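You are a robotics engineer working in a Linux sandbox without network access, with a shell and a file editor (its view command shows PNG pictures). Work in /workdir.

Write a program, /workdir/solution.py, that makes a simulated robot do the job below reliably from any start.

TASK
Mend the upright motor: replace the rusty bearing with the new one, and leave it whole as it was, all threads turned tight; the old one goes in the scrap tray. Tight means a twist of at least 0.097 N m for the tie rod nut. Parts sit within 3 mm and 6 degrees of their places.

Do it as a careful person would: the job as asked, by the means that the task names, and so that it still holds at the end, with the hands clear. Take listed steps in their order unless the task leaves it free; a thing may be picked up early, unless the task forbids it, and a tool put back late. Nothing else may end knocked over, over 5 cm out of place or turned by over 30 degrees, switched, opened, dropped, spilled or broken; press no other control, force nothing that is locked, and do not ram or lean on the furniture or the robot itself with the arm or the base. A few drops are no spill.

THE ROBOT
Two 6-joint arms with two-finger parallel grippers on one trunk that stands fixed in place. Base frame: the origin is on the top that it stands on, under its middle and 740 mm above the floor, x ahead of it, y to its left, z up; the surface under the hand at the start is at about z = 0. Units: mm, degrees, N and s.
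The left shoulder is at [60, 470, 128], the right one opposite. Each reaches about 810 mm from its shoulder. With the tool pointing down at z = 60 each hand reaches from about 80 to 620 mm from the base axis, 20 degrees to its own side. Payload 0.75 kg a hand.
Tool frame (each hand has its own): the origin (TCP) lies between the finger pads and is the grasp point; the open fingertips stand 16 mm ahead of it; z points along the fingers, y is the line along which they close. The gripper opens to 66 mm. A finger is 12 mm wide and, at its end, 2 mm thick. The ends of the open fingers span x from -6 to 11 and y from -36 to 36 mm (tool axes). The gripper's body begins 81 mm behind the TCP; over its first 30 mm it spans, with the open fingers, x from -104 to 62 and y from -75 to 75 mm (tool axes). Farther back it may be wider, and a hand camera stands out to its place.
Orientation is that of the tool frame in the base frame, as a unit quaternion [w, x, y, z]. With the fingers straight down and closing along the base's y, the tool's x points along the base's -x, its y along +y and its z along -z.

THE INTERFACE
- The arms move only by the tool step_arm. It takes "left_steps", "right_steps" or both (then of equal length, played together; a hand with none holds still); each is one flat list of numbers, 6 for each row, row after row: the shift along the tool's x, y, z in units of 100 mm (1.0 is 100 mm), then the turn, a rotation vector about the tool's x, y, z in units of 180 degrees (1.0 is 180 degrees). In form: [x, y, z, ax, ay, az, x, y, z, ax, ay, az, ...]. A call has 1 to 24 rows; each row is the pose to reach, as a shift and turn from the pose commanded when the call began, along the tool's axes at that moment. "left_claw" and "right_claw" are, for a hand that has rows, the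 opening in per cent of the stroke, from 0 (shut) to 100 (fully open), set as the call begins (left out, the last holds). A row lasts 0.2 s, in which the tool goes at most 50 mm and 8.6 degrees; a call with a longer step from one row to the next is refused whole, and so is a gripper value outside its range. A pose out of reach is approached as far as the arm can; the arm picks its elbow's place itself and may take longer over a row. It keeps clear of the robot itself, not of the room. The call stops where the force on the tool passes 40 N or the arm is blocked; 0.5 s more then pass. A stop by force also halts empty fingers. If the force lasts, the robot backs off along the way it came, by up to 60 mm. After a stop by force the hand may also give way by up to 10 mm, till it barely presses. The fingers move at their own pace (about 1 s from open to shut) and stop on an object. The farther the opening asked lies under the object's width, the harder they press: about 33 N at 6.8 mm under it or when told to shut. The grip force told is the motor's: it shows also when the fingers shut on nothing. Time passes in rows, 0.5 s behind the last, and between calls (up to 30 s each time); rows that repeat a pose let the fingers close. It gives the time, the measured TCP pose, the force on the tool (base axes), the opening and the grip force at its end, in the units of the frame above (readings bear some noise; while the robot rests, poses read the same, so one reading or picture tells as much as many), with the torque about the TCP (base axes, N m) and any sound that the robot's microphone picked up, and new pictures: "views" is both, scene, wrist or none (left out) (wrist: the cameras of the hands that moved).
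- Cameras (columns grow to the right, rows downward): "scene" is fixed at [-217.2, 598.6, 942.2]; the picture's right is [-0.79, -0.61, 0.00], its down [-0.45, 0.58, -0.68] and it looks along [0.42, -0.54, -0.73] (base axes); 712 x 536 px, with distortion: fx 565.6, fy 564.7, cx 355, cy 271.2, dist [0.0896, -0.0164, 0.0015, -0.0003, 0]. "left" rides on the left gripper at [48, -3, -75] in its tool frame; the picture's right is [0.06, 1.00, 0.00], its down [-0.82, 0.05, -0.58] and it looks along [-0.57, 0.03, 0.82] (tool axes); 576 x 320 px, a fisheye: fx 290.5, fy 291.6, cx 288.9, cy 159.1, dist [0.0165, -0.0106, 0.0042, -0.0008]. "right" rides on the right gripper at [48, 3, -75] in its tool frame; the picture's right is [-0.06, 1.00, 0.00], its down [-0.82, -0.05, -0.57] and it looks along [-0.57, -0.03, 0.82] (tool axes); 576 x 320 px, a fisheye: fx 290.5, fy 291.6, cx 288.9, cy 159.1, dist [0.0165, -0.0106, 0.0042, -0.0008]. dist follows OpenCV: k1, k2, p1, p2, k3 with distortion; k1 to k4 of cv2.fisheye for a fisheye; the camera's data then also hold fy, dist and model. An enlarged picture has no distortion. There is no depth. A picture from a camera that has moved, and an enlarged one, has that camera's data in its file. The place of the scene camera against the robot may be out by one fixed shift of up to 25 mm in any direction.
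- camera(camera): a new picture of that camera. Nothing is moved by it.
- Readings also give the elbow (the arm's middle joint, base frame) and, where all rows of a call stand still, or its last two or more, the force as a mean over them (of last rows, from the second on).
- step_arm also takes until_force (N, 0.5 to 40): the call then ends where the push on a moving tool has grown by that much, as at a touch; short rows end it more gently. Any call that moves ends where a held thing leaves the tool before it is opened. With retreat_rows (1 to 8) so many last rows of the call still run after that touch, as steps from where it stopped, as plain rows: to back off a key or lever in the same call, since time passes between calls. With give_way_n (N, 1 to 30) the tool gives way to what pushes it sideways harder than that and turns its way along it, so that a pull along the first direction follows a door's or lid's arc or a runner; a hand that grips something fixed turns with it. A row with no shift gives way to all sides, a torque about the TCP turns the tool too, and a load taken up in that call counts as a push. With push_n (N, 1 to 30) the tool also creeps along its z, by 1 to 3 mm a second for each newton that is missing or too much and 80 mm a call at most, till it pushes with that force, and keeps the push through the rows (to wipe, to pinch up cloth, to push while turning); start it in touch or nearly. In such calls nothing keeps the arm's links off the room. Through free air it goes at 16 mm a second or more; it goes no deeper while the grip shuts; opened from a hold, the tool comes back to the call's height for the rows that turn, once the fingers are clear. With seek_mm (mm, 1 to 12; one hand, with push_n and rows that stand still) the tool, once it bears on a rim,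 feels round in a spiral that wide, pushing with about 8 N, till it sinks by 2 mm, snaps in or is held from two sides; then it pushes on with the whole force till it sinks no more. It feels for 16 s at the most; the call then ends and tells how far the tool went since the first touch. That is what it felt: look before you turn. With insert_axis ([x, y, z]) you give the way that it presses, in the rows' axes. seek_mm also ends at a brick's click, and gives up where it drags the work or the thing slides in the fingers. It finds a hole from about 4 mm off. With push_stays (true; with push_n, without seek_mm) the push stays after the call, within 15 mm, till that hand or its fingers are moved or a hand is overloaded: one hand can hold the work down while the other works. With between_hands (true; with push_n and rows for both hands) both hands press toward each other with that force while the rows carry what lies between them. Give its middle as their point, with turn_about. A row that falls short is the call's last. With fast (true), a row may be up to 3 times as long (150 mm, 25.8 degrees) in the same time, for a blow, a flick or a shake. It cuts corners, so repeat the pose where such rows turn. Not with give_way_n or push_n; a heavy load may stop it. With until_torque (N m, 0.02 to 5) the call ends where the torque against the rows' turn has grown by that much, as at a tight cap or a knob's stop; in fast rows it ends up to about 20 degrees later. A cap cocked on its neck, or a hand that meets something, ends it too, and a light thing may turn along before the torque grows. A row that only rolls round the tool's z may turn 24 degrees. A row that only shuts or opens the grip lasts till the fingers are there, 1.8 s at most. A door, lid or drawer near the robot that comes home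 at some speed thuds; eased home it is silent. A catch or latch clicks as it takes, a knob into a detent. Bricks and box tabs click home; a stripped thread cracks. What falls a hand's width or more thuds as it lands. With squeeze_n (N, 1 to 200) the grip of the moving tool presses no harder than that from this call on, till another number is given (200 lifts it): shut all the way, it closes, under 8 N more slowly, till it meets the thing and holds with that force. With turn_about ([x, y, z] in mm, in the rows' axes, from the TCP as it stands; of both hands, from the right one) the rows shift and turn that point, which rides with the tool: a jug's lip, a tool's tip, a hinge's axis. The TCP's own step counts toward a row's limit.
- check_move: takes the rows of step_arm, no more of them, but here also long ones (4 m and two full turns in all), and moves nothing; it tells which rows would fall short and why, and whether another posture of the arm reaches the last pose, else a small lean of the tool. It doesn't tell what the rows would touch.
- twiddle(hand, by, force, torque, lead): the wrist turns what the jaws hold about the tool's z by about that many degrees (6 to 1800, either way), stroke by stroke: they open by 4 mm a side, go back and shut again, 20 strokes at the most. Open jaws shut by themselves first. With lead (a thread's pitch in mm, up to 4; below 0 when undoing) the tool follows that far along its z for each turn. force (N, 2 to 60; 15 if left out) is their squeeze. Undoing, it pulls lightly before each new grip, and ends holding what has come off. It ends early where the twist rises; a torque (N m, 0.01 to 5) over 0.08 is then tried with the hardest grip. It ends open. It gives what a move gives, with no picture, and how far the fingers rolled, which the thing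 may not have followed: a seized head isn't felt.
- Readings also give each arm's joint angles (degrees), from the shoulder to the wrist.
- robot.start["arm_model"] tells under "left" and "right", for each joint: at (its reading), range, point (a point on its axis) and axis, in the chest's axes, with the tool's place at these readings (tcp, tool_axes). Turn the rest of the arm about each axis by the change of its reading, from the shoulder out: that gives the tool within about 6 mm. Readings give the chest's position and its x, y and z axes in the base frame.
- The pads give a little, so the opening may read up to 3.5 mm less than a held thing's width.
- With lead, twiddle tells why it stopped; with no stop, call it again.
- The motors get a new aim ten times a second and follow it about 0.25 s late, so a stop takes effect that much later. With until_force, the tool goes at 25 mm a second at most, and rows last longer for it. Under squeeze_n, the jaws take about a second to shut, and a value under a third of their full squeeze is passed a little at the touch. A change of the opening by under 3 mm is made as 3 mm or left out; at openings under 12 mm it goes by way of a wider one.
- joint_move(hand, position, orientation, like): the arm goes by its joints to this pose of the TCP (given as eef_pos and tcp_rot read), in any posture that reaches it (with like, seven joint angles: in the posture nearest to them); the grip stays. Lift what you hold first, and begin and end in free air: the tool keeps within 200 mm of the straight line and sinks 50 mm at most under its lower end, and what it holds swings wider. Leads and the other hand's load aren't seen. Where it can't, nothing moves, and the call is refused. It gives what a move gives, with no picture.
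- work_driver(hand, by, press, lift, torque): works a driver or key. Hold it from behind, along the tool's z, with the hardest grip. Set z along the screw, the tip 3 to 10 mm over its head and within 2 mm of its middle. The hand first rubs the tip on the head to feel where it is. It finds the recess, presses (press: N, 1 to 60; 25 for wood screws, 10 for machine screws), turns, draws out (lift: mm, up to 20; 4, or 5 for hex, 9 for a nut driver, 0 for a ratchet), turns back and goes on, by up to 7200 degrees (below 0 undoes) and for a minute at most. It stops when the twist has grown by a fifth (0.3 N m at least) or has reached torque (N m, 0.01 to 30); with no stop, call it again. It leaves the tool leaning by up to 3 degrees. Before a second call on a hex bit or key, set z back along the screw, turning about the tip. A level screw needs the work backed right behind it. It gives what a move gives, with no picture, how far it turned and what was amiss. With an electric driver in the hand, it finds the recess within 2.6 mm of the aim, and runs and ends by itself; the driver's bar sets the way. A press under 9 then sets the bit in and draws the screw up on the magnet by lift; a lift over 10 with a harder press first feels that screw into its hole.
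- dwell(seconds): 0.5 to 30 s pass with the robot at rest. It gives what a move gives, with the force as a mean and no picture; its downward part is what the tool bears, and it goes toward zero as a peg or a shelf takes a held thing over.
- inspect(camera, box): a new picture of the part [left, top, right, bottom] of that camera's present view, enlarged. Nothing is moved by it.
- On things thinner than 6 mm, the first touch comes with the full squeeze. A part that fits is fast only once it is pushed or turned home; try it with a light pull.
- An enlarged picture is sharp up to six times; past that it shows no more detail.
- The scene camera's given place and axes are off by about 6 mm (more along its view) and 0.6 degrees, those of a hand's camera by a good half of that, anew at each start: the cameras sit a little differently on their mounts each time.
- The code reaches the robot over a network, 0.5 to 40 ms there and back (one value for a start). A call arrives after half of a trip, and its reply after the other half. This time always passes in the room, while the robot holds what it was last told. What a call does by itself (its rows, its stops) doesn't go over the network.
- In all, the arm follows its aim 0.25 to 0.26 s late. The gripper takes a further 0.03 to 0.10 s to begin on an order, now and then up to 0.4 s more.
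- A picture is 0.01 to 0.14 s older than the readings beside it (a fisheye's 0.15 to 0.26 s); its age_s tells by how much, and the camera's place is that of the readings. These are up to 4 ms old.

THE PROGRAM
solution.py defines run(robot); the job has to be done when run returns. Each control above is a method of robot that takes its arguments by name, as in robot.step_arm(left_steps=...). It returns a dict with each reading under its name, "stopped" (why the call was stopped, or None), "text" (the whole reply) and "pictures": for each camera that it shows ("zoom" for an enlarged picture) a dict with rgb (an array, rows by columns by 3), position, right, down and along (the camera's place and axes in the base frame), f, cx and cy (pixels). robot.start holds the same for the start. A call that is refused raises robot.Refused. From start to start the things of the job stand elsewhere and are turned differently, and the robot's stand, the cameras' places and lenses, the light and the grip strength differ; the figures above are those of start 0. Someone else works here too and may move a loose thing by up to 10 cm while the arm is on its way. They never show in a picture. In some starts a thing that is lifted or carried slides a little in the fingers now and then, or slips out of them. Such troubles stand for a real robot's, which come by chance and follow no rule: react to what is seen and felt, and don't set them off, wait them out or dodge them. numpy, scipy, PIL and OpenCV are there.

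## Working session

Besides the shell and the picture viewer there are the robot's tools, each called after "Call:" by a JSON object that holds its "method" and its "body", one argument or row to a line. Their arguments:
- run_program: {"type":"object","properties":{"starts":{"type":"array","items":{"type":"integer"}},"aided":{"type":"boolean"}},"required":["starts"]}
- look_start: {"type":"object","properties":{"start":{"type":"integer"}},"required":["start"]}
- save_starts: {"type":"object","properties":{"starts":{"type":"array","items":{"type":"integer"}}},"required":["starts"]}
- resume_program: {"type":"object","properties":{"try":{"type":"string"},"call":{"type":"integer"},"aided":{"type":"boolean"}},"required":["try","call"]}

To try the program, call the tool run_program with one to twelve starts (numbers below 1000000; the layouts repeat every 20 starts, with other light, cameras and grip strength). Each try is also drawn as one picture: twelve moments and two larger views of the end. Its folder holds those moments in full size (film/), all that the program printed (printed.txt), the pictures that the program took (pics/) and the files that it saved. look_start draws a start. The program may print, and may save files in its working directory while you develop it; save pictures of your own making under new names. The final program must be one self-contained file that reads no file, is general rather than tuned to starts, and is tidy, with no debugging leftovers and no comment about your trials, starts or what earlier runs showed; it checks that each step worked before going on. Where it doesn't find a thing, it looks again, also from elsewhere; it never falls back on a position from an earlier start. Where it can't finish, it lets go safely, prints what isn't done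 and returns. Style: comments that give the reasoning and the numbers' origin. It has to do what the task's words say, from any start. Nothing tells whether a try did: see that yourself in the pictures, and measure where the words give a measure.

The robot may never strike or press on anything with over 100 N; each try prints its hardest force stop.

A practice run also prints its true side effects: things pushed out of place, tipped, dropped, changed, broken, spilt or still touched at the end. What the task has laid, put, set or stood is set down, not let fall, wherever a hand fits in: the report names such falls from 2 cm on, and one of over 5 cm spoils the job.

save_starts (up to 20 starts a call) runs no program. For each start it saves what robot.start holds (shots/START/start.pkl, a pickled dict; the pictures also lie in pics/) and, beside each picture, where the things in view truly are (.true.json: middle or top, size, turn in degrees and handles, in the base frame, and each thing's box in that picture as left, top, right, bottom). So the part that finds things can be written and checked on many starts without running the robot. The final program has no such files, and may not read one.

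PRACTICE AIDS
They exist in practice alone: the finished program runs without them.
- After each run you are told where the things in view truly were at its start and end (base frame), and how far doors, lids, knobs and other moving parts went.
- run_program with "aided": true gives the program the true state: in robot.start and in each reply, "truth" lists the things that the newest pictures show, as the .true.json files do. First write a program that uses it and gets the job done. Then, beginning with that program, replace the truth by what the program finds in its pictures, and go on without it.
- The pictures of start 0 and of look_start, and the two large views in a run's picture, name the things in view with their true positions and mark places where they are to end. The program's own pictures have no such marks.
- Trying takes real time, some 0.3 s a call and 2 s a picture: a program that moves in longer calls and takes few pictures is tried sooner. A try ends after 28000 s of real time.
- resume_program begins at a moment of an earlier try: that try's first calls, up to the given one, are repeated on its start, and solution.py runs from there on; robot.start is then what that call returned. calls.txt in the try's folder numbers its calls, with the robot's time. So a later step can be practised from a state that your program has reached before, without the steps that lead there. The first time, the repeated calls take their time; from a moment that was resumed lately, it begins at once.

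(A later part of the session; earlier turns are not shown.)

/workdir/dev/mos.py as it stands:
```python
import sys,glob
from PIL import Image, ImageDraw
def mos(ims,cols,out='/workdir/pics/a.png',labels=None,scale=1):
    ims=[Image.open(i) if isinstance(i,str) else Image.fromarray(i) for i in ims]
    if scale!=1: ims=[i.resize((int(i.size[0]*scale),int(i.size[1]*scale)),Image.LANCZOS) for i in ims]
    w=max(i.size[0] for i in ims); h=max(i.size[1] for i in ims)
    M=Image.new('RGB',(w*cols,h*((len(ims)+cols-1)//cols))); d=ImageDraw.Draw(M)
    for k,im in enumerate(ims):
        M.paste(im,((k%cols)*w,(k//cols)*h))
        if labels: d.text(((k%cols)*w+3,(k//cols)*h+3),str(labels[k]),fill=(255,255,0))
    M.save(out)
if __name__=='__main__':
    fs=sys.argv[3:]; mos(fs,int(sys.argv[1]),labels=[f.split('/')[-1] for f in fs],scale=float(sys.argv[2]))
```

```bash
cd /workdir; cat src/0*.py src/10*.py src/20*.py
```

```text
import cv2
import numpy as np
from scipy.optimize import least_squares
from scipy.spatial.transform import Rotation

X, Y, UP = np.eye(3)


class Trouble(Exception):
    """A step did not work and could not be put right."""


# ---------------------------------------------------------------- geometry

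def turn(vector):
    """Rotation matrix of a rotation vector in degrees."""
    return Rotation.from_rotvec(vector, degrees=True).as_matrix()


def angles(matrix):
    """Rotation vector, in degrees, of a rotation matrix."""
    return Rotation.from_matrix(matrix).as_rotvec(degrees=True)


def norm(v):
    return np.linalg.norm(v, axis=-1)


def unit(v):
    return v / norm(v)[..., None]


def radial(degrees):
    a = np.radians(degrees)
    return np.stack([np.cos(a), np.sin(a), 0 * a], -1)


def heading(v):
    return np.degrees(np.arctan2(v[1], v[0]))


def wrap(a, period=360):
    return (a + period / 2) % period - period / 2


def flat(p, z=0.0):
    return np.array([p[0], p[1], z], float)


def downward(yaw, lean=0.0):
    """Tool axes with the fingers down and the hand camera looking towards `yaw`.

    A positive lean swings the fingertips towards `yaw`, the wrist away from it.
    """
    return turn(yaw * UP) @ np.diag([-1.0, 1.0, -1.0]) @ turn(-lean * Y)


class Pose:
    """A rigid frame: place p and axes R (as columns)."""

    def __init__(self, p=(0, 0, 0), R=np.eye(3)):
        self.p, self.R = np.array(p, float), np.array(R, float)

    def __matmul__(self, other):
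        return Pose(self.at(other.p), self.R @ other.R)

    def at(self, points):
        return np.asarray(points, float) @ self.R.T + self.p

    def local(self, points):
        return (np.asarray(points, float) - self.p) @ self.R

    def inverse(self):
        return Pose(-self.p @ self.R, self.R.T)

    def moved(self, shift):
        return Pose(self.p + shift, self.R)

    def nudged(self, x, pivot):
        """Turned by x[:3] about the pivot, then shifted by x[3:]."""
        Q = turn(x[:3])
        return Pose(pivot + Q @ (self.p - pivot) + x[3:], Q @ self.R)

    def gap(self, other):
        """Shift and turn that lead from this pose to the other."""
        return np.r_[other.p - self.p, angles(other.R @ self.R.T)]

    @property
    def yaw(self):
        return heading(self.R[:, 0])

    @property
    def tilt(self):
        return np.degrees(np.arccos(min(1.0, abs(self.R[2, 2]))))


# ---------------------------------------------------------------- shapes

class Shape:
    """Points on the edges of a body, and the solids that can hide them.

    Each edge row holds a point, its tangent and the normals of the two faces that meet there.
    """

    def __init__(self, *parts):
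        self.rows, self.sides, self.cylinders, self.boxes = (
            sum((getattr(part, name) for part in parts), [])
            for name in ("rows", "sides", "cylinders", "boxes"))

    def add(self, *fields):
        self.rows.append(np.stack(np.broadcast_arrays(*fields), 1).astype(float))

    def line(self, a, b, face1, face2, n):
        a, b = np.array(a, float), np.array(b, float)
        self.add(a + (b - a) * ((np.arange(n) + 0.5) / n)[:, None], unit(b - a), face1, face2)

    def lathe(self, profile, n, at=(0, 0), foot=0.0, arc=(0, 360)):
        """Circles at the corners of an (r, z) profile that runs up outside, then inward."""
        profile = np.array(profile, float) + (0, foot)
        run = unit(np.diff(profile, axis=0))
        e = radial(arc[0] + (np.arange(n) + 0.5) * (arc[1] - arc[0]) / n)
        for i in range(1, len(profile) - 1):
            faces = [dz * e - dr * UP for dr, dz in run[i - 1:i + 1]]
            self.add(flat(at, profile[i, 1]) + profile[i, 0] * e, np.cross(UP, e), *faces)

    def seen_from(self, eye):
        """Points and tangents of the edges that an eye at this place can see."""
        rows = list(self.rows)
        for x, y, r, z0, z1, n in self.sides:  # outlines of round sides depend on the eye
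            d = eye[:2] - (x, y)
            half = np.degrees(np.arccos(min(1, r / norm(d))))
            for e in radial(heading(d) + np.array([-half, half])):
                P = flat((x, y)) + r * e + np.linspace(z0, z1, n)[:, None] * UP
                rows.append(np.stack(np.broadcast_arrays(P, UP, eye - P, eye - P), 1))
        rows = np.concatenate(rows)
        to_eye = unit(eye - rows[:, 0])
        rows = rows[np.einsum("nfk,nk->nf", rows[:, 2:], to_eye).max(1) > 0.05]
        rows = rows[~self.hides(rows[:, 0], eye)]
        return rows[:, 0], rows[:, 1]

    def hides(self, P, eye):
        """Whether the way from each point to the eye cuts through over 0.8 mm of a solid."""
        D = unit(eye - P)
        hidden = np.zeros(len(P), bool)

        def slab(o, d, low, high):
            d = np.where(np.abs(d) < 1e-9, 1e-9, d)
            return np.sort([(low - o) / d, (high - o) / d], axis=0)

        for x, y, r, z0, z1 in self.cylinders:
            o = P[:, :2] - (x, y)
            a, b = (D[:, :2] ** 2).sum(1) + 1e-9, (o * D[:, :2]).sum(1)
            h = np.sqrt(np.maximum(b * b - a * ((o * o).sum(1) - r * r), 0))
            t0, t1 = slab(P[:, 2], D[:, 2], z0, z1)
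            hidden |= np.minimum(t1, (h - b) / a) > np.maximum(t0, (-h - b) / a).clip(0) + 0.8
        for yaw, low, high in self.boxes:
            Q = turn(yaw * UP)
            t0, t1 = slab(P @ Q, D @ Q, np.array(low), np.array(high))
            hidden |= t1.min(1) > t0.max(1).clip(0) + 0.8
        return hidden


# All dimensions (mm) are measured from enlarged pictures. A part's frame has its origin under
# its middle. The motor's has the tie rods on its y axis and the terminal box at -x.
RODS, ROD_TOP = (68.0, -68.0), 150.0
SHAFT_TOP, BEARING_SEAT = 148.0, 135.0
SHIELD_SEAT, NUT_SEAT = 125.0, 136.0
PITCH = 1.25  # the nuts are M8
THREAD_START = NUT_SEAT + 6 * PITCH  # a nut is free after six turns, and rests here
TRAY_HALF, TRAY_FLOOR, TRAY_RIM = np.array([70.0, 50.0]), 4.0, 32.0
TIP = 16.0  # the fingertips stand this far ahead of the TCP


def housing_shape():
    s = Shape()
    for e in radial(np.arange(0, 360, 90.0)):
        t = np.cross(UP, e)
        for half, z, *faces in ((82.7, 9.6, UP, e + UP), (84, 8.3, e, e + UP), (84, 0, e, e)):
            s.line(half * e - 80 * t + z * UP, half * e + 80 * t + z * UP, *faces, 30)
        for half, z in ((73.1, 15.0), (52.1, 54.2)):  # bolts of the plate and of the flange
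            at = ((e + t) * half)[:2]
            s.lathe([(4.8, z - 1), (4.8, z), (0, z)], 14, at)
            s.lathe([(6.6, z - 6), (6.6, z - 4.8), (0, z - 4.8)], 14, at)
            s.cylinders.append((*at, 4.8, z - 6, z - 0.5))
    s.lathe([(83, 40.1), (84, 40.1), (84, 47.2), (82.5, 48.7), (0, 48.7)], 140)
    s.cylinders += [(0, 0, 83.5, 40, 47.2), (0, 0, 55.7, 48, 122.3)]
    for yaw in range(5, 360, 10):  # cooling fins, left out at the rods and at the box
        if abs(yaw % 180 - 90) < 10 or abs(yaw - 180) < 20:
            continue
        e = radial(float(yaw))
        t = np.cross(UP, e)
        s.boxes.append((yaw, (50, -1.2, 58), (63.1, 1.2, 118.8)))
        for side in (-1.2 * t, 1.2 * t):
            corner = 63.1 * e + side + 118.8 * UP
            s.line(63.1 * e + side + 58 * UP, corner, e, unit(side), 7)
            s.line(57 * e + side + 121.6 * UP, corner, UP + e / 2, unit(side), 3)
    s.boxes.append((0, (-89, -25, 60), (-40, 25, 109)))
    for y in RODS:
        s.sides.append((0, y, 4, 54, 110, 10))
        s.lathe([(4, 147), (2.67, ROD_TOP), (0, ROD_TOP)], 12, (0, y))
        s.cylinders.append((0, y, 3.8, 50, 147))
        s.boxes.append((0, (-8.5, y - 9, 115), (8.5, y + 9, 124.7)))
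    return s


def inside_shape():
    """What shows when the shield is off: the housing's rim, the rotor and the shaft."""
    s = Shape()
    s.lathe([(55.9, 120), (55.9, 124.8), (52, 124.8)], 100)
    s.lathe([(52, 125), (52, 127.4), (50.8, 129), (47, 128.8), (47, 120)], 100)
    s.lathe([(26.9, 110), (26.9, 122.6), (0, 122.6)], 70)
    s.lathe([(10.1, 123), (10.1, BEARING_SEAT), (0, BEARING_SEAT)], 24)
    s.lathe([(7.5, 140), (7.5, 146.4), (6.05, SHAFT_TOP), (0, SHAFT_TOP)], 24)
    s.cylinders += [(0, 0, 9.8, 120, 134.6), (0, 0, 7.2, 120, 146.2)]
    s.sides += [(0, y, 4, 127, 146, 8) for y in RODS]
    return s


def shield_shape(foot=0.0):
    s = Shape()
    s.lathe([(56, 0), (56, 8.8), (54, 10.9), (0, 10.9)], 140, foot=foot)
    s.lathe([(23.5, 15), (23.5, 25.8), (21.5, 28), (0, 28)], 60, foot=foot)  # the hub
    s.cylinders += [(0, 0, r, foot, foot + z)
                    for r, z in ((55.7, 8.8), (53.7, 10.6), (23.2, 25.8), (21.2, 27.7))]
    s.sides += [(0, 0, 23.5, foot + 16, foot + 24, 4), (0, 0, 56, foot + 1, foot + 8, 3)]
    for e in radial(np.arange(0, 360, 60.0)):  # ribs
        for side in (-1.3 * np.cross(UP, e), 1.3 * np.cross(UP, e)):
            s.line(24 * e + side + (foot + 14.6) * UP, 49.7 * e + side + (foot + 11.4) * UP,
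                   UP, unit(side), 10)
    for y in RODS:  # lugs
        out = np.sign(y) * 90
        s.lathe([(9.9, 0), (9.9, 10.5), (0, 10.5)], 24, (0, y), foot, (out - 110, out + 110))
        s.cylinders.append((0, y, 9.5, foot, foot + 10))
        s.boxes.append((out, (54, -7, foot), (68, 7, foot + 10.5)))
    return s


def bearing_shape(foot=0.0):
    s = Shape()
    s.lathe([(16, 0), (17.5, 0.9), (17.5, 10.1), (16, 11)], 60, foot=foot)
    s.lathe([(16, 11), (14.8, 10.9), (10.4, 10.9), (8.4, 11), (7.5, 10)], 48, foot=foot)
    s.sides.append((0, 0, 17.5, foot + 2, foot + 9, 3))
    s.cylinders.append((0, 0, 17.2, foot + 0.5, foot + 10))
    return s


def nut_shape():
    """A hexagon nut with corners on its x axis and a chamfered top."""
    s = Shape()
    s.lathe([(7, 10), (6.35, 10.9), (4.95, 10.9), (4.2, 10.1)], 30)
    for yaw in range(0, 360, 60):
        a, face, b = radial(yaw + np.array([0.0, 30, 60]))
        s.line(7.5 * a, 7.5 * b, face, face, 8)
        s.line(7.5 * a + UP, 7.5 * a + 9 * UP, face, radial(yaw - 30.0), 6)
    s.cylinders.append((0, 0, 6.3, 0, 10))
    return s


def tray_shape():
    s = Shape()
    for yaw in range(0, 360, 90):
        e, t = radial(yaw + np.array([0.0, 90]))
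        out, half = TRAY_HALF if yaw % 180 == 0 else TRAY_HALF[::-1]
        for inset, z, *faces in ((0, 0, e, e), (0, TRAY_RIM, e, UP), (3, TRAY_RIM, UP, UP)):
            middle = (out - inset) * e + z * UP
            s.line(middle - (half - 4) * t, middle + (half - 4) * t, *faces, 30)
        s.line(out * e + half * t, out * e + half * t + TRAY_RIM * UP, e, t, 8)
    return s


def finger_shape(width):
    """Outline of the two fingertips as the hand camera sees it, in the tool's frame."""
    s = Shape()
    for side in (-1, 1):
        def corner(x, y, z):
            return x, side * (width / 2 - 0.09 + y), z
        far, near, outer = corner(-1.58, 0, TIP), corner(8.45, 0, TIP), corner(8.45, 1.59, TIP)
        for a, b, n in ((far, near, 14), (near, outer, 2), (far, corner(-13.09, 3.22, -16), 24),
                        (outer, corner(14.62, 16.27, -16), 24)):
            s.line(a, b, -UP, -UP, n)
    return scat: 'src/0*.py': No such file or directory
```

```bash
cd /workdir; cat src/30*.py src/40*.py
```

```text
# ---------------------------------------------------------------- vision

class View:
    """A picture with its camera's pose and lens."""

    def __init__(self, picture):
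        self.rgb = picture["rgb"]
        axes = np.array([picture["right"], picture["down"], picture["along"]]).T
        self.camera = Pose(picture["position"], Rotation.from_matrix(axes).as_matrix())
        self.f = np.array([picture["f"], picture.get("fy", picture["f"])])
        self.middle = np.array([picture["cx"], picture["cy"]])
        self.model, self.dist = picture.get("model"), picture.get("dist")
        self.image = cv2.GaussianBlur(self.rgb.astype(np.float32), (0, 0), 0.7)
        self.size = np.array(self.rgb.shape[1::-1])
        self.free = np.ones(self.rgb.shape[:2], np.uint8)  # 0 where the hand covers the picture
        self._edge_maps = None

    def pixels(self, P):
        """Pixels of points given in the camera's frame."""
        xy = P[..., :2] / np.maximum(P[..., 2:], 1.0)
        r2, k = (xy ** 2).sum(-1, keepdims=True) + 1e-12, self.dist
        if self.model == "fisheye":
            t = np.arctan(np.sqrt(r2))
            xy = xy / np.sqrt(r2) * t * np.polyval([*k[::-1], 1], t * t)
        elif self.model == "radial":
            xy = (xy * np.polyval([k[4], k[1], k[0], 1], r2) + r2 * [k[3], k[2]]
                  + 2 * xy * (xy * [k[3], k[2]]).sum(-1, keepdims=True))
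        return xy * self.f + self.middle

    def project(self, P):
        return self.pixels(self.camera.local(P))

    def shows(self, uv):
        """Whether these pixels lie in the picture and are not covered by the hand."""
        i = np.clip(uv.round().astype(int), 0, self.size - 1)
        return ((uv > 3) & (uv < self.size - 4)).all(-1) & (self.free[i[..., 1], i[..., 0]] > 0)

    def cover(self, P, margin=3):
        """Marks the convex outline of these points (camera frame) as covered."""
        outline = cv2.convexHull(self.pixels(P).round().astype(np.int32))
        cv2.fillConvexPoly(self.free, outline, 0)
        cv2.polylines(self.free, [outline], True, 0, 2 * margin + 1)

    def colours(self, uv):
        uv = uv.astype(np.float32)
        return cv2.remap(self.image, uv[..., 0], uv[..., 1], cv2.INTER_LINEAR,
                         borderMode=cv2.BORDER_REPLICATE)

    def edges_across(self, uv, along, reach):
        """Steps in colour on short lines across the expected edges: offsets and strengths."""
        across = np.c_[-along[:, 1], along[:, 0]]
        steps = np.arange(-reach - 2, reach + 2.1, 0.5)
        line = uv[:, None] + steps[None, :, None] * across[:, None]
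        a, b, c = (self.colours(line + d * along[:, None]) for d in (-1.5, 0, 1.5))
        mean = (a + b + c) / 3
        slope = norm(mean[:, 2:] - mean[:, :-2])
        left, g, right = slope[:, :-2], slope[:, 1:-1], slope[:, 2:]
        # A true edge peaks, stands above the grain and runs the expected way.
        peak = (g > left) & (g >= right) & (g > 3) & (g > norm(a - c)[:, 2:-2] / 2)
        offset = steps[2:-2] + 0.25 * (left - right) / np.minimum(left - 2 * g + right, -1e-6)
        return across, np.where(peak, offset, 0), np.where(peak, g / (g + 12), 0)

    def edge_maps(self):
        """Edge strength in 12 directions, less its local mean so that clutter gains nothing."""
        if self._edge_maps is None:
            gx, gy = (cv2.Sobel(self.image, cv2.CV_32F, *k, scale=0.25) for k in ((1, 0), (0, 1)))
            total = np.sqrt((gx ** 2 + gy ** 2).sum(2)) + 1e-3
            self._edge_maps = []
            for c, s, _ in radial(np.arange(12) * 15.0).astype(np.float32):
                g = norm(gx * c + gy * s)
                e = g / (g + 20) * (g / total) ** 8
                self._edge_maps.append(cv2.GaussianBlur(e, (0, 0), 1.3)
                                       - cv2.GaussianBlur(e, (0, 0), 6))
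        return np.array(self._edge_maps)


class Match:
    """Fits a shape's edges to a picture, by moving the shape from a guessed pose.

    `spread` holds the doubt in the guess: degrees about x, y, z at `pivot`, then mm along them.
    """

    def __init__(self, view, shape, pose, pivot, spread, hidden=None):
        self.view, self.shape, self.pose, self.hidden = view, shape, pose, hidden
        self.pivot, self.spread = np.array(pivot, float), np.maximum(spread, 1e-4)
        self.moved = np.zeros(6)
        self.score = self.support = 0.0

    def linearise(self):
        """Pixels and directions of the visible edge points, and how they shift with the pose."""
        view = self.view
        P, T = self.shape.seen_from(self.pose.local(view.camera.p))
        P, T = self.pose.at(P), T @ self.pose.R.T
        keep = view.shows(view.project(P))
        if self.hidden:
            keep &= ~self.hidden(P, view.camera.p)
        P, T = P[keep], T[keep]
        uv = view.project(P)
        pushes = [np.cross(np.radians(e), P - self.pivot) for e in np.eye(3)] + list(np.eye(3))
        J = np.stack([view.project(P + 0.01 * d) - uv for d in pushes], -1) * 100
        return P, uv, unit(view.project(P + 0.1 * T) - uv), J

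    def move(self, x):
        self.pose = self.pose.nudged(x, self.pivot)
        self.pivot = self.pivot + x[3:]
        self.moved += x

    def search(self, reach=60):
        """Coarse search: patches of the shape are scored for every shift, then poses are drawn."""
        P, uv, along, J = self.linearise()
        if len(P) < 24:
            return self
        maps = np.pad(self.view.edge_maps(), ((0, 0), (reach, reach), (reach, reach)))
        bins = np.round(np.degrees(np.arctan2(along[:, 0], -along[:, 1])) / 15).astype(int) % 12
        count, size = min(24, len(P) // 6), 2 * reach + 1
        cv2.setRNGSeed(0)
        patch = cv2.kmeans(P.astype(np.float32), count, None, (3, 10, 0.1), 1,
                           cv2.KMEANS_PP_CENTERS)[1].ravel()
        scores = np.zeros((count, size, size), np.float32)
        for (x, y), b, k in zip(uv.round().astype(int), bins, patch):
            scores[k] += maps[b, y:y + size, x:x + size]
        J = np.array([J[patch == k].mean(0) for k in range(count)])
        stiffness = np.einsum("kij,kil->jl", J, J) / count
        rng = np.random.default_rng(0)
        draws = rng.normal(size=(40000, 6)) * self.spread
        for slack, keep, step in ((7, 400, 0.5), (5, 200, 0.3), (3, 100, 0.16), (1, 1, 0)):
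            grown = np.array([cv2.dilate(s, np.ones((slack, slack))) for s in scores])
            at = np.clip(np.tensordot(draws, J, (1, 2)).round().astype(int) + reach, 0, size - 1)
            total = grown[np.arange(count), at[..., 1], at[..., 0]].sum(1)
            best = draws[np.argsort(-total)[:keep]]
            if step:  # the next draws wander mostly where the picture changes least
                doubt = stiffness / (0.4 * slack) ** 2 + np.diag((self.spread * step) ** -2.0)
                noise = rng.normal(size=(20000, 6)) @ np.linalg.cholesky(np.linalg.inv(doubt)).T
                draws = np.vstack([best, np.repeat(best, 20000 // keep, 0) + noise])
        self.move(best[0])
        return self

    def refine(self, widths=(2, 1.5, 1, 0.8, 0.7)):
        """Robust least squares on the nearest edges, trusting ever nearer ones (px)."""
        for width in widths:
            P, uv, along, J = self.linearise()
            if len(P) < 12:
                self.score = self.support = 0.0
                break
            across, offsets, strengths = self.view.edges_across(uv, along, 2 * width + 1.5)
            J, x, prior = (J * across[:, :, None]).sum(1), np.zeros(6), self.spread ** -2.0
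            for _ in range(4):
                weights = strengths * np.exp(-0.5 * ((offsets - (J @ x)[:, None]) / width) ** 2)
                r, w = offsets[np.arange(len(P)), weights.argmax(1)], weights.max(1)
                self.weight = J.T @ (J * w[:, None]) + np.diag(prior)
                x = np.linalg.solve(self.weight, J.T @ (w * r) - prior * self.moved)
            self.move(x)
            self.score, self.support = w.mean(), w.sum()
            self.uv, self.w = uv, w
        return self


# ---------------------------------------------------------------- the arms

class Arm:
    """One arm: its kinematics, the errors of its readings, and moves that allow for friction."""

    JOINTS = [0, 1, 3, 4, 5, 6]  # the third of the seven readings is a fixed dummy
    # A joint sticks until its aim is this far off (degrees; measured by slow sweeps).
    STICK = np.array([0.3, 0.55, 0.5, 0.13, 0.13, 0.3])

    def __init__(self, robot, side):
        self.robot, self.side = robot, side
        start = robot.start
        model = start["arm_model"][side]
        chest = Pose(start["chest position"], np.array(start["chest axes"]).T)
        self.zero = np.array(model["at"])[self.JOINTS]
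        self.limits = np.array(model["range"])[self.JOINTS]
        self.points = chest.at(np.array(model["point"])[self.JOINTS])
        self.axes = unit(np.array(model["axis"])[self.JOINTS] @ chest.R.T)
        tool_axes = Rotation.from_matrix(np.array(model["tool_axes"]).T).as_matrix()
        self.home = chest @ Pose(model["tcp"], tool_axes)
        self.base = flat(self.points[0])
        self.read(start)
        self.aim = self.q.copy()  # the joint angles last commanded
        self.sag = np.zeros(6)  # where the joints would rest without friction, less their aim
        self.mount = self.reading.inverse() @ View(start["pictures"][side]).camera
        self.errors = np.zeros(9)  # offsets of the six joints, and of the arm's foot
        self.sightings = []  # (joint angles, true tool pose, weight)
        self.trim = Pose()  # what the newest sighting adds to that model, in the tool's frame

    # -- kinematics

    def forward(self, q):
        """Tool pose at these joint angles, and its change (mm, degrees) per degree of each."""
        link, axes, points = Pose(), [], []
        for axis, point, Q in zip(self.axes, self.points,
                                  turn(self.axes * (q - self.zero)[:, None])):
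            axes.append(link.R @ axis)
            points.append(link.at(point))
            link = link @ Pose(point - Q @ point, Q)
        tool, axes = link @ self.home, np.array(axes)
        return tool, np.vstack([np.radians(np.cross(axes, tool.p - points)).T, axes.T])

    def inverse(self, pose, q):
        """Joint angles near q for a pose, or None if the arm is too short."""
        q = np.array(q, float)
        for _ in range(40):
            tool, J = self.forward(q)
            gap = tool.gap(pose)
            if np.abs(gap).max() < 2e-3:
                return q
            step = np.linalg.solve(J.T @ J + 1e-3 * np.eye(6), J.T @ gap)
            q += step * min(1, 25 / np.abs(step).max())
        return None

    def modelled(self, q, errors):
        return self.forward(q + errors[:6])[0].moved(errors[6:])

    @property
    def tool(self):
        """Where the tool truly is, as far as is known."""
        return self.modelled(self.q, self.errors) @ self.trim

    def joints_for(self, pose, near=None):
        """Readings at which the tool truly has this pose, or None if it can't get there."""
        pose = (pose @ self.trim.inverse()).moved(-self.errors[6:])
        if near is None:  # elbow up, wrist bent down, rolled as the pose needs
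            swing = heading(pose.p - 200 * pose.R[:, 2] - self.base)
            way = self.axes[0, 2]
            near = [way * swing, 10, 75, 0, 90, way * wrap(swing - heading(-pose.R[:, 0]))]
        q = self.inverse(pose, near)
        if q is None:
            return None
        q -= self.errors[:6]
        margin = np.array([3, 3, 6, 3, 2.5, 3])
        return q if ((q > self.limits[:, 0] + margin) & (q < self.limits[:, 1] - margin)).all() else None

    def sighted(self, tool, weight=1.0):
        """Takes in a true tool pose, as seen just now, and refits the errors of the readings."""
        self.sightings = self.sightings[-23:] + [(self.q, tool, weight)]
        doubt = np.array([1, 0.7, 0.7, 2.5, 2.5, 3, 4, 4, 1.5])

        def misfit(errors):
            gaps = [self.modelled(q, errors).gap(seen) * [1, 1, 1, 3, 3, 3] * w
                    for q, seen, w in self.sightings]
            return np.r_[np.ravel(gaps) / 0.6, errors / doubt]

        self.errors = least_squares(misfit, self.errors, loss="soft_l1", max_nfev=8).x
        self.trim = self.modelled(self.q, self.errors).inverse() @ tool

    # -- readings and raw moves

    def read(self, reply):
        side = self.side
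        w, x, y, z = reply[side + "_tcp_rot"]
        self.reading = Pose(reply[side + "_eef_pos"], Rotation.from_quat([x, y, z, w]).as_matrix())
        # Angles and pose are both rounded (0.1 degree, 0.1 mm); together they tell more.
        q = np.array(reply[side + "_joint angles"])[self.JOINTS]
        tool, J = self.forward(q)
        self.q = q + np.linalg.solve(J.T @ J + np.eye(6), J.T @ tool.gap(self.reading))
        self.width, self.grip = reply[side + "_width"], reply[side + "_grasp_force"]
        self.force = np.array(reply.get(side + "_mean force", reply[side + "_wrist_force"]))
        self.twist = np.array(reply[side + "_ft_torque"]) @ self.reading.R[:, 2]
        self.reply = reply
        return reply

    def play(self, aims, claw=None, **options):
        """Sends joint aims as rows. Returns why the robot stopped, if it did."""
        for i in range(0, len(aims), 24):
            start, rows = self.forward(self.aim)[0], []
            for q in aims[i:i + 24]:
                step = start.inverse() @ self.forward(q)[0]
                rows += [*step.p / 100, *angles(step.R) / 180]
            if claw is not None:
                options[self.side + "_claw"] = float(np.clip(claw / 0.66, 0, 100))
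            options[self.side + "_steps"] = [float(v) for v in rows]
            stopped = self.read(self.robot.step_arm(**options))["stopped"]
            self.aim = np.array(aims[i:i + 24][-1])
            if stopped:
                self.aim, self.sag = self.q.copy(), np.zeros(6)
                return stopped
        return None

    def ramp(self, start, end, mm=35.0):
        """Aims that lead evenly from one set of angles to another, within a row's limits."""
        J = self.forward((start + end) / 2)[1] @ (end - start)
        n = int(max(norm(J[:3]) / mm, norm(J[3:]) / 7, np.abs(end - start).max() / 7)) + 1
        return list(np.linspace(start, end, n + 1)[1:])

    def drive(self, q, moving=True, path=(), mm=35.0, rest=0, **options):
        """Takes the joints to q, aiming each past it by as much as it sticks."""
        before = path[-1] if len(path) else self.q
        way = np.sign(q - before) * moving * (np.abs(q - before) > 0.01)
        goal = np.where(way != 0, q, before) - self.sag + way * self.STICK
        aims = [self.aim]
        for aim in [via - self.sag for via in path] + [goal]:
            aims += self.ramp(aims[-1], aim, mm)
        stopped = self.play(aims[1:] + [goal] * rest, **options)
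        if not stopped:  # how far a driven joint missed tells how it sags
            self.sag += np.where(way != 0, 0.5 * np.clip(self.q - q, -1, 1), 0)
        return stopped

    def relax(self, rest=1, **options):
        """Aims each joint at where it is, so that it neither creeps nor pushes."""
        return self.play([self.q - self.sag] * rest, **options)

    def line(self, goal, **options):
        """Moves the tool on a straight line."""
        start, q, path = self.tool, self.q, []
        gap = start.gap(goal)
        n = int(max(norm(gap[:3]) / 30, norm(gap[3:]) / 20)) + 1
        for k in np.arange(1, n + 1) / n:
            q = self.joints_for(Pose(start.p + k * gap[:3], turn(k * gap[3:]) @ start.R), q)
            if q is None:
                raise Trouble(f"the {self.side} arm can't reach {goal.p.round()}")
            path.append(q)
        return self.drive(path[-1], path=path[:-1], **options)

    def settle(self, goal, mm=0.35, height=0.8, degrees=0.5, point=(0, 0, TIP), tries=14):
        """Brings a point of the tool to where the goal pose has it, in spite of friction.

        The wrist sticks least and has the shortest lever, so it does the fine work: of all
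        sets of joints, the cheapest one that can close the gap is moved.
        """
        scale = 1 / np.array([mm, mm, height, degrees, degrees, degrees])
        lever = Pose(point)
        sets = [np.array([k >> j & 1 for j in range(6)], bool) for k in range(1, 64)]
        for _ in range(tries):
            tool = self.tool
            gap = (tool @ lever).gap(goal @ lever) * scale
            if max(norm(gap[:2]), abs(gap[2]), norm(gap[3:5]), abs(gap[5])) < 1:
                self.relax()
                gap = (self.tool @ lever).gap(goal @ lever) * scale
                if max(norm(gap[:2]), abs(gap[2]), norm(gap[3:5]), abs(gap[5])) < 1.3:
                    return True
            J = self.forward(self.q + self.errors[:6])[1]
            J[:3] += np.radians(np.cross(J[3:].T, tool.R @ lever.p)).T
            J = J * scale[:, None]
            scatter = norm(J.T) * self.STICK * 0.2  # a moved joint lands about this far off
            best = None
            for moving in sets:
                step = np.zeros(6)
                step[moving] = np.linalg.lstsq(J[:, moving], gap, rcond=None)[0]
                cost = norm(gap - J @ step) ** 2 + 0.15 * (scatter[moving] ** 2).sum()
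                if best is None or cost < best[0]:
                    best = cost, step, moving
            if self.drive(self.q + best[1], best[2], mm=8):
                return False
        self.relax()
        return False

    # -- the hand camera

    def look(self, box=None):
        """A picture from the hand, placed where the hand truly is, with the fingers masked."""
        if box is None:
            reply = self.robot.camera(camera=self.side)
        else:
            reply = self.robot.inspect(camera=self.side, box=[int(v) for v in box])
        view = View(reply["pictures"][self.side if box is None else "zoom"])
        view.camera = self.tool @ self.mount
        for side in (-1, 1):
            finger = np.array([(-1.6, 0, TIP), (8.5, 0, TIP), (8.5, 1.6, TIP), (-23, 6, -45),
                               (20, 29, -45), (20, 75, -30), (-23, 75, -45)])
            view.cover(self.mount.local((finger + self.width / 2 * Y) * [1, side, 1]))
        return view

    def calibrate(self):
        """Finds how the camera sits on the hand, from the outline of the fingertips."""
        view = self.look((150, 30, 410, 290))
        view.camera, view.free[:] = self.mount, 1
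        match = Match(view, finger_shape(self.width), Pose(), self.mount.p, [0.35] * 3 + [3.5] * 3)
        if match.search(70).refine((4, 2, 1.5, 1, 0.8, 0.7)).score > 0.5:
            self.mount = match.pose.inverse() @ self.mount
        return match
```

```bash
cd /workdir; cat dev/harness.py dev/lib.py dev/common.py; for f in t7 t8 t9 t10; do echo "#### $f"; cat dev/$f.py; done; cat dev/vis.py | head -120
```

```text
# ======== development harness
import pickle, sys, os, time
np.set_printoptions(precision=2, suppress=True, linewidth=200)
LOG = None
def log(*a):
    global LOG
    if LOG is None: LOG = open('log.txt', 'a')
    print(*a, file=LOG, flush=True)
class Rec:
    def __init__(s, robot, n=0): s.r = robot; s.start = robot.start; s.Refused = robot.Refused; s.n = n; s.last = robot.start
    def __getattr__(s, name):
        def f(**kw):
            s.n += 1; r = getattr(s.r, name)(**kw); s.last = r
            extra = [l for l in r['text'].split('\n') if not l.startswith(('left_', 'right_', 'chest', 't:', 'left joints allow', 'right joints allow'))] if name in ('step_arm', 'dwell', 'twiddle') else []
            if extra: log('   CALL', s.n, name, {k: v for k, v in kw.items() if 'steps' not in k}, '->', ' / '.join(extra)[:400])
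            return r
        return f
def draw(m, name, k=1.5):
    v = m.view; im = cv2.resize(v.rgb, None, fx=k, fy=k, interpolation=cv2.INTER_CUBIC)
    for p, w in zip(getattr(m, 'uv', []), getattr(m, 'w', [])): cv2.circle(im, tuple(int(x) for x in ((p + .5) * k - .5) * 16), 14, (0, 255, 0) if w > .1 else (255, 0, 0), -1, 16, 4)
    cs, _ = cv2.findContours(1 - v.free, cv2.RETR_EXTERNAL, cv2.CHAIN_APPROX_SIMPLE); cv2.polylines(im, [(c * k).astype(np.int32) for c in cs], True, (255, 255, 0), 1)
    cv2.imwrite(name + '.jpg', im[..., ::-1])
class _P(pickle.Pickler):
    def persistent_id(s, o):
        if isinstance(o, Rec): return ('robot',)
        if isinstance(o, type) and globals().get(o.__name__) is o: return ('class', o.__name__)
        return None
    def reducer_override(s, o):
        t = type(o)
        if globals().get(t.__name__) is t and not isinstance(o, Rec) and hasattr(o, '__dict__'): return (object.__new__, (t,), o.__dict__)
        return NotImplemented
class _U(pickle.Unpickler):
    robot = None
    def persistent_load(s, k): return s.robot if k[0] == 'robot' else globals()[k[1]]
def save(robot, name, state):
    robot.dwell(seconds=0.5)
    with open('ck_%.1f.pkl' % robot.last['t'], 'wb') as f: _P(f).dump((robot.n, name, state))
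    log('CHECKPOINT', name, 'call', robot.n, 't', robot.last['t'])
def load(robot, path=None):
    import glob
    if path is None: path = sorted(glob.glob('/workdir/runs/*/ck_%.1f.pkl' % robot.start['t']))[-1]
    u = _U(open(path, 'rb')); u.robot = robot; n, name, state = u.load()
    if robot is not None: robot.n = n; log('RESUMED', path, name)
    return name, state
def truth(robot, names=None):
    r = robot.camera(camera='scene')
    T = r.get('truth', [])
    for t in T:
        if names is None or any(n in t['name'] for n in names): log('   TRUE', t['name'], t.get('centre'), t.get('size'), 'yaw', t.get('yaw'), 'tilt', t.get('tilt'))
    return T
SHOT = [0]
def shot(arm, name, box=None):
    v = arm.look(box); SHOT[0] += 1; name = '%02d_%s' % (SHOT[0], name)
    cv2.imwrite(name + '.jpg', v.rgb[..., ::-1])
    with open(name + '.view', 'wb') as f: _P(f).dump((v, arm.tool, arm.mount, arm.width))
    return v
def loadview(path):
    u = _U(open(path, 'rb')); return u.load()
import glob as _g, sys
sys.path.insert(0,'/workdir/dev')
for _f in sorted(_g.glob('/workdir/src/[0-9]*.py'))+['/workdir/dev/harness.py']: exec(compile(open(_f).read(),_f,'exec'))
from mos import mos
def over(m,k=1.5):
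    v=m.view; im=cv2.resize(v.rgb,None,fx=k,fy=k,interpolation=cv2.INTER_CUBIC)
    for p,w in zip(getattr(m,'uv',[]),getattr(m,'w',[])): cv2.circle(im,tuple(int(x) for x in ((p+.5)*k-.5)*16),14,(0,255,0) if w>.1 else (255,0,0),-1,16,4)
    return im
def hough(views,rs,zs,at=(0,0),n=120,hide=None):
    H=np.zeros((len(zs),len(rs))); e=radial(np.arange(n)*360/n)
    for v in views:
        gx,gy=(cv2.Sobel(v.image,cv2.CV_32F,*k,scale=.25) for k in((1,0),(0,1)))
        for i,z in enumerate(zs):
            P=flat(at,z)+rs[:,None,None]*e; u=v.project(P).astype(np.float32); t=unit(v.project(P+.05*np.cross(UP,e))-u)
            g=norm(cv2.remap(gx,u[...,0],u[...,1],1)*-t[...,1:]+cv2.remap(gy,u[...,0],u[...,1],1)*t[...,:1]); ok=v.shows(u)
            H[i]+=(g/(g+25)*ok).sum(1)/np.maximum(ok.sum(1),n/3)
    return H/len(views)
def peaks(H,rs,zs,k=14):
    from scipy.ndimage import maximum_filter
    I=np.argwhere((H==maximum_filter(H,(15,7)))); I=sorted(I,key=lambda i:-H[tuple(i)])[:k]
    return sorted([(round(float(rs[j]),2),round(float(zs[i]),2),round(float(H[i,j]),2)) for i,j in I])
class Ex:
    def __init__(s,robot,a,b,motor): s.robot,s.a,s.b,s.motor=robot,a,b,motor; s.M=motor.p; s.S=Shape(HOUSING,SHIELD)
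    def fix(s,spread=[.7]*3+[2]*3,tag=''):
        a=s.a; a.read(s.robot.dwell(seconds=.5))
        v=a.look(); m=Match(v,s.S,s.motor,v.camera.p,spread).search().refine(); t0=a.tool
        a.sighted(s.motor@m.pose.inverse()@t0); log('fix',tag,'%.2f %.0f'%(m.score,m.support),t0.gap(a.tool),a.tool.at(TIP*UP)-s.M); return m
    def roll(s,by,lift=0,n=None,**o):
        a=s.a; aim=a.aim+np.linalg.solve(a.forward(a.aim)[1],[0,0,lift,0,0,0]); aim[5]+=by
        return a.play(list(np.linspace(a.aim,aim,(n or int(abs(by)/(20 if lift==0 else 8))+1)+1)[1:]),**o)
    def st(s,tag):
        a=s.a; log(tag,'q6 %.1f'%a.q[5],'lag',a.aim-a.q,'tw %.2f w %.1f g %.1f'%(a.twist,a.width,a.grip),a.force,a.tool.at(TIP*UP)-s.M,'%.1f'%a.tool.yaw)
    def claw(s,w,**o): s.a.play([s.a.aim],claw=w,**o)
    def go(s,g,z=215,**o):
        a=s.a; t=a.tool
        if t.p[2]<z-5: a.line(Pose(flat(t.p,z),t.R))
        q=a.joints_for(Pose(flat(g.p,max(z,g.p[2])),g.R)); a.drive(q,**o)
        if g.p[2]<z: a.line(g)
#### t7
import re
def run(robot):
    robot=Rec(robot); r=robot.r
    a=Arm(robot,'left'); b=Arm(robot,'right')
    def check(a,*gs):
        rows=[]
        for g in gs:
            s=a.forward(a.aim)[0].inverse()@g; rows+=[float(v) for v in (*s.p/100,*angles(s.R)/180)]
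        t=r.check_move(**{a.side+'_steps':rows})
        return t['text'].replace('\n',' / ')
    def lim(a,q,lo,hi):
        for i in range(7):
            m=(lo+hi)/2
            if 'every' in check(a,a.forward(np.array([m,*q],float))[0]): lo=m
            else: hi=m
        return round(lo,1)
    for a,b,sg in ((a,b,1),(b,a,-1)):
        b.line(Pose((280,-420*sg,260),downward(0))); a.line(Pose((280,120*sg,260),downward(0)))
        print(a.side,a.base,[lim(a,q,60,100) for q in ([0,100,0,80,0],[40,50,0,90,0],[-30,140,0,70,0])],lim(a,[0,100,0,80,0],0,-100))
#### t8
def run(robot):
    robot=Rec(robot)
    _,e=load(robot); a=e.a; M=e.M; y=-68
    e.fix(); g=Pose(M+[0,y,172],downward(90)); a.settle(g); e.fix(); a.settle(g); e.st('above')
    a.line(Pose(M+[0,y,160],downward(90)),mm=2); e.st('down'); truth(robot,['nut'])
    for k in range(9):
        if k:
            e.roll(300); e.fix(); g=Pose(M+[0,y,z],downward(90)); a.settle(g,mm=.8); e.claw(0); e.st('shut'); e.roll(0,-2); 
        if k<7:
            for i in range(5 if k==0 else 1): e.roll(-60 if k==0 else -300,-1.04/(5 if k==0 else 1)); e.st('rolled')
        else:
            for i in range(30): e.roll(-10); e.st('r')
        z=max(154,161-1.04*k-1)
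        if k==0: e.roll(0,8,n=3); e.st('pulled'); e.roll(0,-6)
        e.claw(26); truth(robot,['nut'])
        if k==6: save(robot,'nearly',e)
        if k==7: break
#### t9
def run(robot):
    robot=Rec(robot)
    a=Arm(robot,'left'); b=Arm(robot,'right'); b.line(Pose((280,-420,260),downward(0)))
    D={}
    for P in ((200,32,200),(200,168,200)):
      a.line(Pose(P,downward(0)))
      for j in range(6):
        st=(.12,.2,.2,.09,.09,.2)[j]; base=a.aim.copy(); L=[]
        for k in list(range(0,7))+list(range(7,-7,-1))+list(range(-7,8))+[7]*3+list(range(7,0,-1)):
            aim=base.copy(); aim[j]+=k*st; a.play([aim+[0,0,0,0,0,3],aim]); L.append(np.r_[aim,a.q])
        a.play([base]); D[P,j]=np.array(L)
    pickle.dump(D,open('D.pkl','wb'))
#### t10
def run(robot):
    robot=Rec(robot); M=np.array([200.,100,0])
    a=Arm(robot,'left'); b=Arm(robot,'right'); b.line(Pose((280,-420,260),downward(0)))
    e=Ex(robot,a,b,Pose(M))
    a.line(Pose(M+[0,68,250],downward(-90)),rest=2); a.calibrate(); e.fix([2.5]*3+[6]*3)
    for yaw in (-150,0,80): a.line(Pose(M+[0,0,230],downward(yaw))); e.fix([1]*3+[3]*3)
    S=View(robot.camera(camera='scene')['pictures']['scene'])
    def zoom(P,h):
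        u=S.project(P); return View(robot.inspect(camera='scene',box=[int(x) for x in (*(u-[h*1.32,h]),*(u+[h*1.32,h]))])['pictures']['zoom'])
    out=[]
    for P,lean in (((330,20,170),0),((330,60,170),45),((300,-20,170),-35)):
      for yaw in range(-220,100,40):
        R=turn(lean*radial(-145.))@downward(yaw); g=Pose(np.array(P)+0.,R); q=a.joints_for(g)
        if q is None or q[0]>75: continue
        a.drive(q,rest=3,claw=50); out.append((zoom(a.tool.at((0,0,-90)),130),a.tool))
    a.line(Pose((280,420,260),downward(0)),rest=3)
    with open('hull.pkl','wb') as f: _P(f).dump((zoom(M+70*UP,100),out))
from base import *
UP=np.array([0,0,1.])
def unit(v): return v/np.linalg.norm(v,axis=-1,keepdims=True)
def radial(deg): a=np.radians(deg); return np.stack([np.cos(a),np.sin(a),0*a],-1)
class View:
    def __init__(s,pic):
        s.rgb=pic['rgb']; s.c=np.array(pic['position'],float)
        s.R=Rot.from_matrix(np.array([pic['right'],pic['down'],pic['along']]).T).as_matrix()
        s.f=np.array([pic['f'],pic.get('fy',pic['f'])]); s.mid=np.array([pic['cx'],pic['cy']]); s.model=pic.get('model'); s.dist=pic.get('dist')
        s.img=cv2.GaussianBlur(s.rgb.astype(np.float32),(0,0),0.7)
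    def pix(s,X):
        z=np.maximum(X[...,2:],1.); xy=X[...,:2]/z; r2=(xy**2).sum(-1,keepdims=True)+1e-12
        if s.model=='fisheye':
            r=np.sqrt(r2); t=np.arctan(r); k=s.dist; xy=xy/r*t*(1+k[0]*t**2+k[1]*t**4+k[2]*t**6+k[3]*t**8)
        elif s.model=='radial':
            k=s.dist; x,y=xy[...,:1],xy[...,1:]
            xy=xy*(1+k[0]*r2+k[1]*r2**2+k[4]*r2**3)+np.concatenate([2*k[2]*x*y+k[3]*(r2+2*x*x),k[2]*(r2+2*y*y)+2*k[3]*x*y],-1)
        return xy*s.f+s.mid
    def project(s,P): return s.pix((P-s.c)@s.R)
    def sample(s,uv):
        uv=uv.astype(np.float32); return cv2.remap(s.img,uv[...,0],uv[...,1],cv2.INTER_LINEAR,borderMode=cv2.BORDER_REPLICATE)
    def edges(s,u,t,reach):
        "candidate offsets along the normal, and their strengths"
        n=np.c_[-t[:,1],t[:,0]]; k=np.arange(-reach-2,reach+2.1,.5)
        base=u[:,None]+k[None,:,None]*n[:,None]
        a,b,c=(s.sample(base+d*t[:,None]) for d in(-1.5,0,1.5)); m=(a+b+c)/3
        g=np.linalg.norm(m[:,2:]-m[:,:-2],axis=2); side=np.linalg.norm(a-c,axis=2)[:,1:-1]/3
        l,g0,r=g[:,:-2],g[:,1:-1],g[:,2:]
        peak=(g0>l)&(g0>=r)&(g0>1.5*side[:,1:-1])
        off=k[2:-2]+.25*(l-r)/np.minimum(l-2*g0+r,-1e-6)
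        return n,np.where(peak,off,99),np.where(peak,g0,0)
class Shape:
    def __init__(s): s.rows=[]; s.tags=[]; s.cyl=[]; s.box=[]; s.sides=[]
    def add(s,tag,P,T,n1,n2): s.rows.append(np.stack(np.broadcast_arrays(P,T,n1,n2),1)); s.tags+=[tag]*len(P)
    def lathe(s,tag,prof,at=(0,0),n=120,arc=(0,360)):
        "prof runs upward on the outside and inward on the top"
        prof=np.array(prof,float); d=unit(np.diff(prof,axis=0)); e=radial(arc[0]+(np.arange(n)+.5)*(arc[1]-arc[0])/n)
        for i in range(1,len(prof)-1):
            s.add(f'{tag}{i}',np.r_[at,prof[i,1]]+prof[i,0]*e,np.cross(UP,e),*(d[j,1]*e-d[j,0]*UP for j in(i-1,i)))
    def line(s,tag,a,b,n1,n2,n=8):
        a,b=np.array(a,float),np.array(b,float); s.add(tag,a+(b-a)*((np.arange(n)+.5)/n)[:,None],unit(b-a),np.array(n1,float),np.array(n2,float))
    def pts(s,c):
        rows=list(s.rows); tags=list(s.tags)
        for tag,x,y,r,z0,z1,n in s.sides:
            d=c[:2]-(x,y); h=np.degrees(np.arctan2(d[1],d[0])); w=np.degrees(np.arccos(min(1,r/np.linalg.norm(d))))
            for e in radial(np.array([h-w,h+w])):
                P=np.array([x,y,0])+r*e+np.linspace(z0,z1,n)[:,None]*UP; rows.append(np.stack(np.broadcast_arrays(P,UP,c-P,c-P),1)); tags+=[tag]*n
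        return np.concatenate(rows),np.array(tags)
    def visible(s,A,c):
        P=A[:,0]; D=c-P; L=np.linalg.norm(D,axis=1); D=D/L[:,None]
        ok=np.maximum((A[:,2]*D).sum(1),(A[:,3]*D).sum(1))>0.05
        def slab(o,d,lo,hi):
            d=np.where(np.abs(d)<1e-9,1e-9,d); a,b=(lo-o)/d,(hi-o)/d; return np.minimum(a,b),np.maximum(a,b)
        for x,y,r,z0,z1 in s.cyl:
            o=P[:,:2]-(x,y); a=(D[:,:2]**2).sum(1)+1e-9; b=(o*D[:,:2]).sum(1); q=b*b-a*((o*o).sum(1)-r*r); h=np.sqrt(np.maximum(q,0))
            t0,t1=slab(P[:,2],D[:,2],z0,z1); ok&=~((q>0)&(np.minimum(t1,(h-b)/a)>np.maximum(np.maximum(t0,(-h-b)/a),0)+.8))
        for ang,lo,hi in s.box:
            Q=rv([0,0,ang]); t0,t1=slab(P@Q,D@Q,np.array(lo),np.array(hi)); ok&=~(t1.min(1)>np.maximum(t0.max(1),0)+.8)
        return ok
D0=dict(pa=84,pz=12,pc=1,pb=73,pbz=17,pbr=4.6,pwr=6.5,pwz=13.2,fR=84,fz=50,fc=1.8,ft=8,fb=52.3,fbz=55.2,fwz=51.2,fr=62.3,f0=58,f1=120,f2=123,fw=1,
  bx=-88.3,bw=25.5,b0=61,b1=111.5,bt=3,rr=4,R=56,sz=137.5,sc=1.8,scz=2,hR=21.5,hz=153,hc=2,hcz=2,rib0=22,rib1=50,ribz0=143,ribz1=138,ribw=1.25,lr=10,lz=136,nz=147,nr=6.3,ni=5,tz=150.2,tr=2.6)
def housing(d):
    globals().update(d); S=Shape()
    for k in range(4):
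        e=radial(np.array(90.*k)); t=np.cross(UP,e)
        for tag,a,z,n1,n2 in(('plate_top',pa-pc,pz,UP,e+UP),('plate_side',pa,pz-pc,e,e+UP),('plate_foot',pa,0,e,e)): S.line(tag,a*e-80*t+z*UP,a*e+80*t+z*UP,n1,n2,30)
        for tag,b,z,wz in(('pbolt',pb,pbz,pwz),('fbolt',fb,fbz,fwz)):
            at=((e+t)*b)[:2]; S.lathe(tag,[(pbr,z-1),(pbr,z),(0,z)],at,14); S.lathe(tag+'w',[(pwr,wz-1),(pwr,wz),(0,wz)],at,14); S.cyl.append((*at,4.8,z-6,z-.5))
    S.lathe('flange',[(fR-1,fz-ft),(fR,fz-ft),(fR,fz-fc),(fR-fc,fz),(0,fz)],n=140)
    S.cyl+=[(0,0,fR-.5,fz-ft,fz-1.5),(0,0,55.7,fz,125)]
    for a in range(5,360,10):
        if abs(a%180-90)<10 or abs(a-180)<20: continue
        e=radial(np.array(a*1.)); t=np.cross(UP,e); S.box.append((a,(50,-fw,f0),(fr,fw,f1)))
        for w in(-1,1):
            S.line('fin',fr*e+w*fw*t+f0*UP,fr*e+w*fw*t+f1*UP,e,w*t,7); S.line('fintop',57*e+w*fw*t+f2*UP,fr*e+w*fw*t+f1*UP,UP+.5*e,w*t,3)
        S.line('finend',fr*e-fw*t+f1*UP,fr*e+fw*t+f1*UP,e,UP+.5*e,1)
    X,Y,_=np.eye(3); S.box.append((0,(bx+.5,-bw+2,b0+2),(-40,bw-2,b1-2))); S.box.append((0,(bx+.5,-bw+.5,b0+.5),(bx+bt-.5,bw-.5,b1-.5)))
    for x,n in((bx,-X),(bx+bt,X)):
        S.line('lid',(x,-bw+2,b1),(x,bw-2,b1),n,UP,16)
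        for w in(-1,1): S.line('lid',(x,w*bw,b0+2),(x,w*bw,b1-2),n,w*Y,12)
    for y in(-68,68):
        S.sides.append(('rod',0,y,rr,54,110,10)); S.cyl.append((0,y,3.8,50,149)); S.box.append((0,(-8.5,y-9,115),(8.5,y+9,125)))
        S.lathe('tip',[(4,tz-3),(tr,tz),(0,tz)],(0,y),12)
    return S
def shield(d,S):
    globals().update(d)
    S.lathe('rim',[(R,125),(R,sz-scz),(R-sc,sz),(0,sz+2)],n=140); S.lathe('hub',[(hR,140),(hR,hz-hcz),(hR-hc,hz),(0,hz)],n=60)
    S.cyl+=[(0,0,R-.3,125,sz-scz),(0,0,R-sc-.3,125,sz-.3),(0,0,hR-.3,125,hz-hcz),(0,0,hR-hc-.3,125,hz-.3)]
    S.sides+=[('hubside',0,0,hR,141,149,4),('rimside',0,0,R,126,134,3)]
    for a in range(0,360,60):
        e=radial(np.array(a*1.)); t=np.cross(UP,e)
        for w in(-1,1): S.line('rib',rib0*e+w*ribw*t+ribz0*UP,rib1*e+w*ribw*t+ribz1*UP,UP,w*t,10)
    for y in(-68,68):
        a=np.sign(y)*90; S.lathe('lug',[(lr,125),(lr,lz),(0,lz)],(0,y),20,(a-110,a+110)); S.cyl.append((0,y,lr-.5,125,lz-.5)); S.box.append((0,(-7,min(y,y*.8),125),(7,max(y,y*.8),135.5)))
    return S
def nuts(d,S):
    globals().update(d)
    for y in(-68,68): S.lathe('nut',[(7,nz-1),(nr,nz),(ni,nz),(ni,nz-5)],(0,y),24); S.cyl.append((0,y,6.5,136,146))
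    return S
def finger_mask(v,u):
    im=cv2.blur(v.rgb.astype(np.float32),(3,3)); dark=(im.max(2)<75)&(im[...,2]-im[...,0]<12)
    dark=cv2.dilate(cv2.morphologyEx(dark.astype(np.uint8),cv2.MORPH_OPEN,np.ones((9,9))),np.ones((11,11)))
    h,w=dark.shape; inside=(u[:,0]>3)&(u[:,0]<w-4)&(u[:,1]>3)&(u[:,1]<h-4); i=np.clip(u.round().astype(int),0,[w-1,h-1])
    return inside&(dark[i[:,1],i[:,0]]==0)
def overlay(v,u,col=None,k=2):
    im=cv2.resize((255*(v.rgb/255)**.8).astype(np.uint8),None,fx=k,fy=k,interpolation=cv2.INTER_CUBIC)
    for i,p in enumerate(u): cv2.circle(im,tuple(int(x) for x in((p+.5)*k-.5)*16),16,(255,0,0) if col is None or not col[i] else (0,255,0),-1,16,4)
    return im
```

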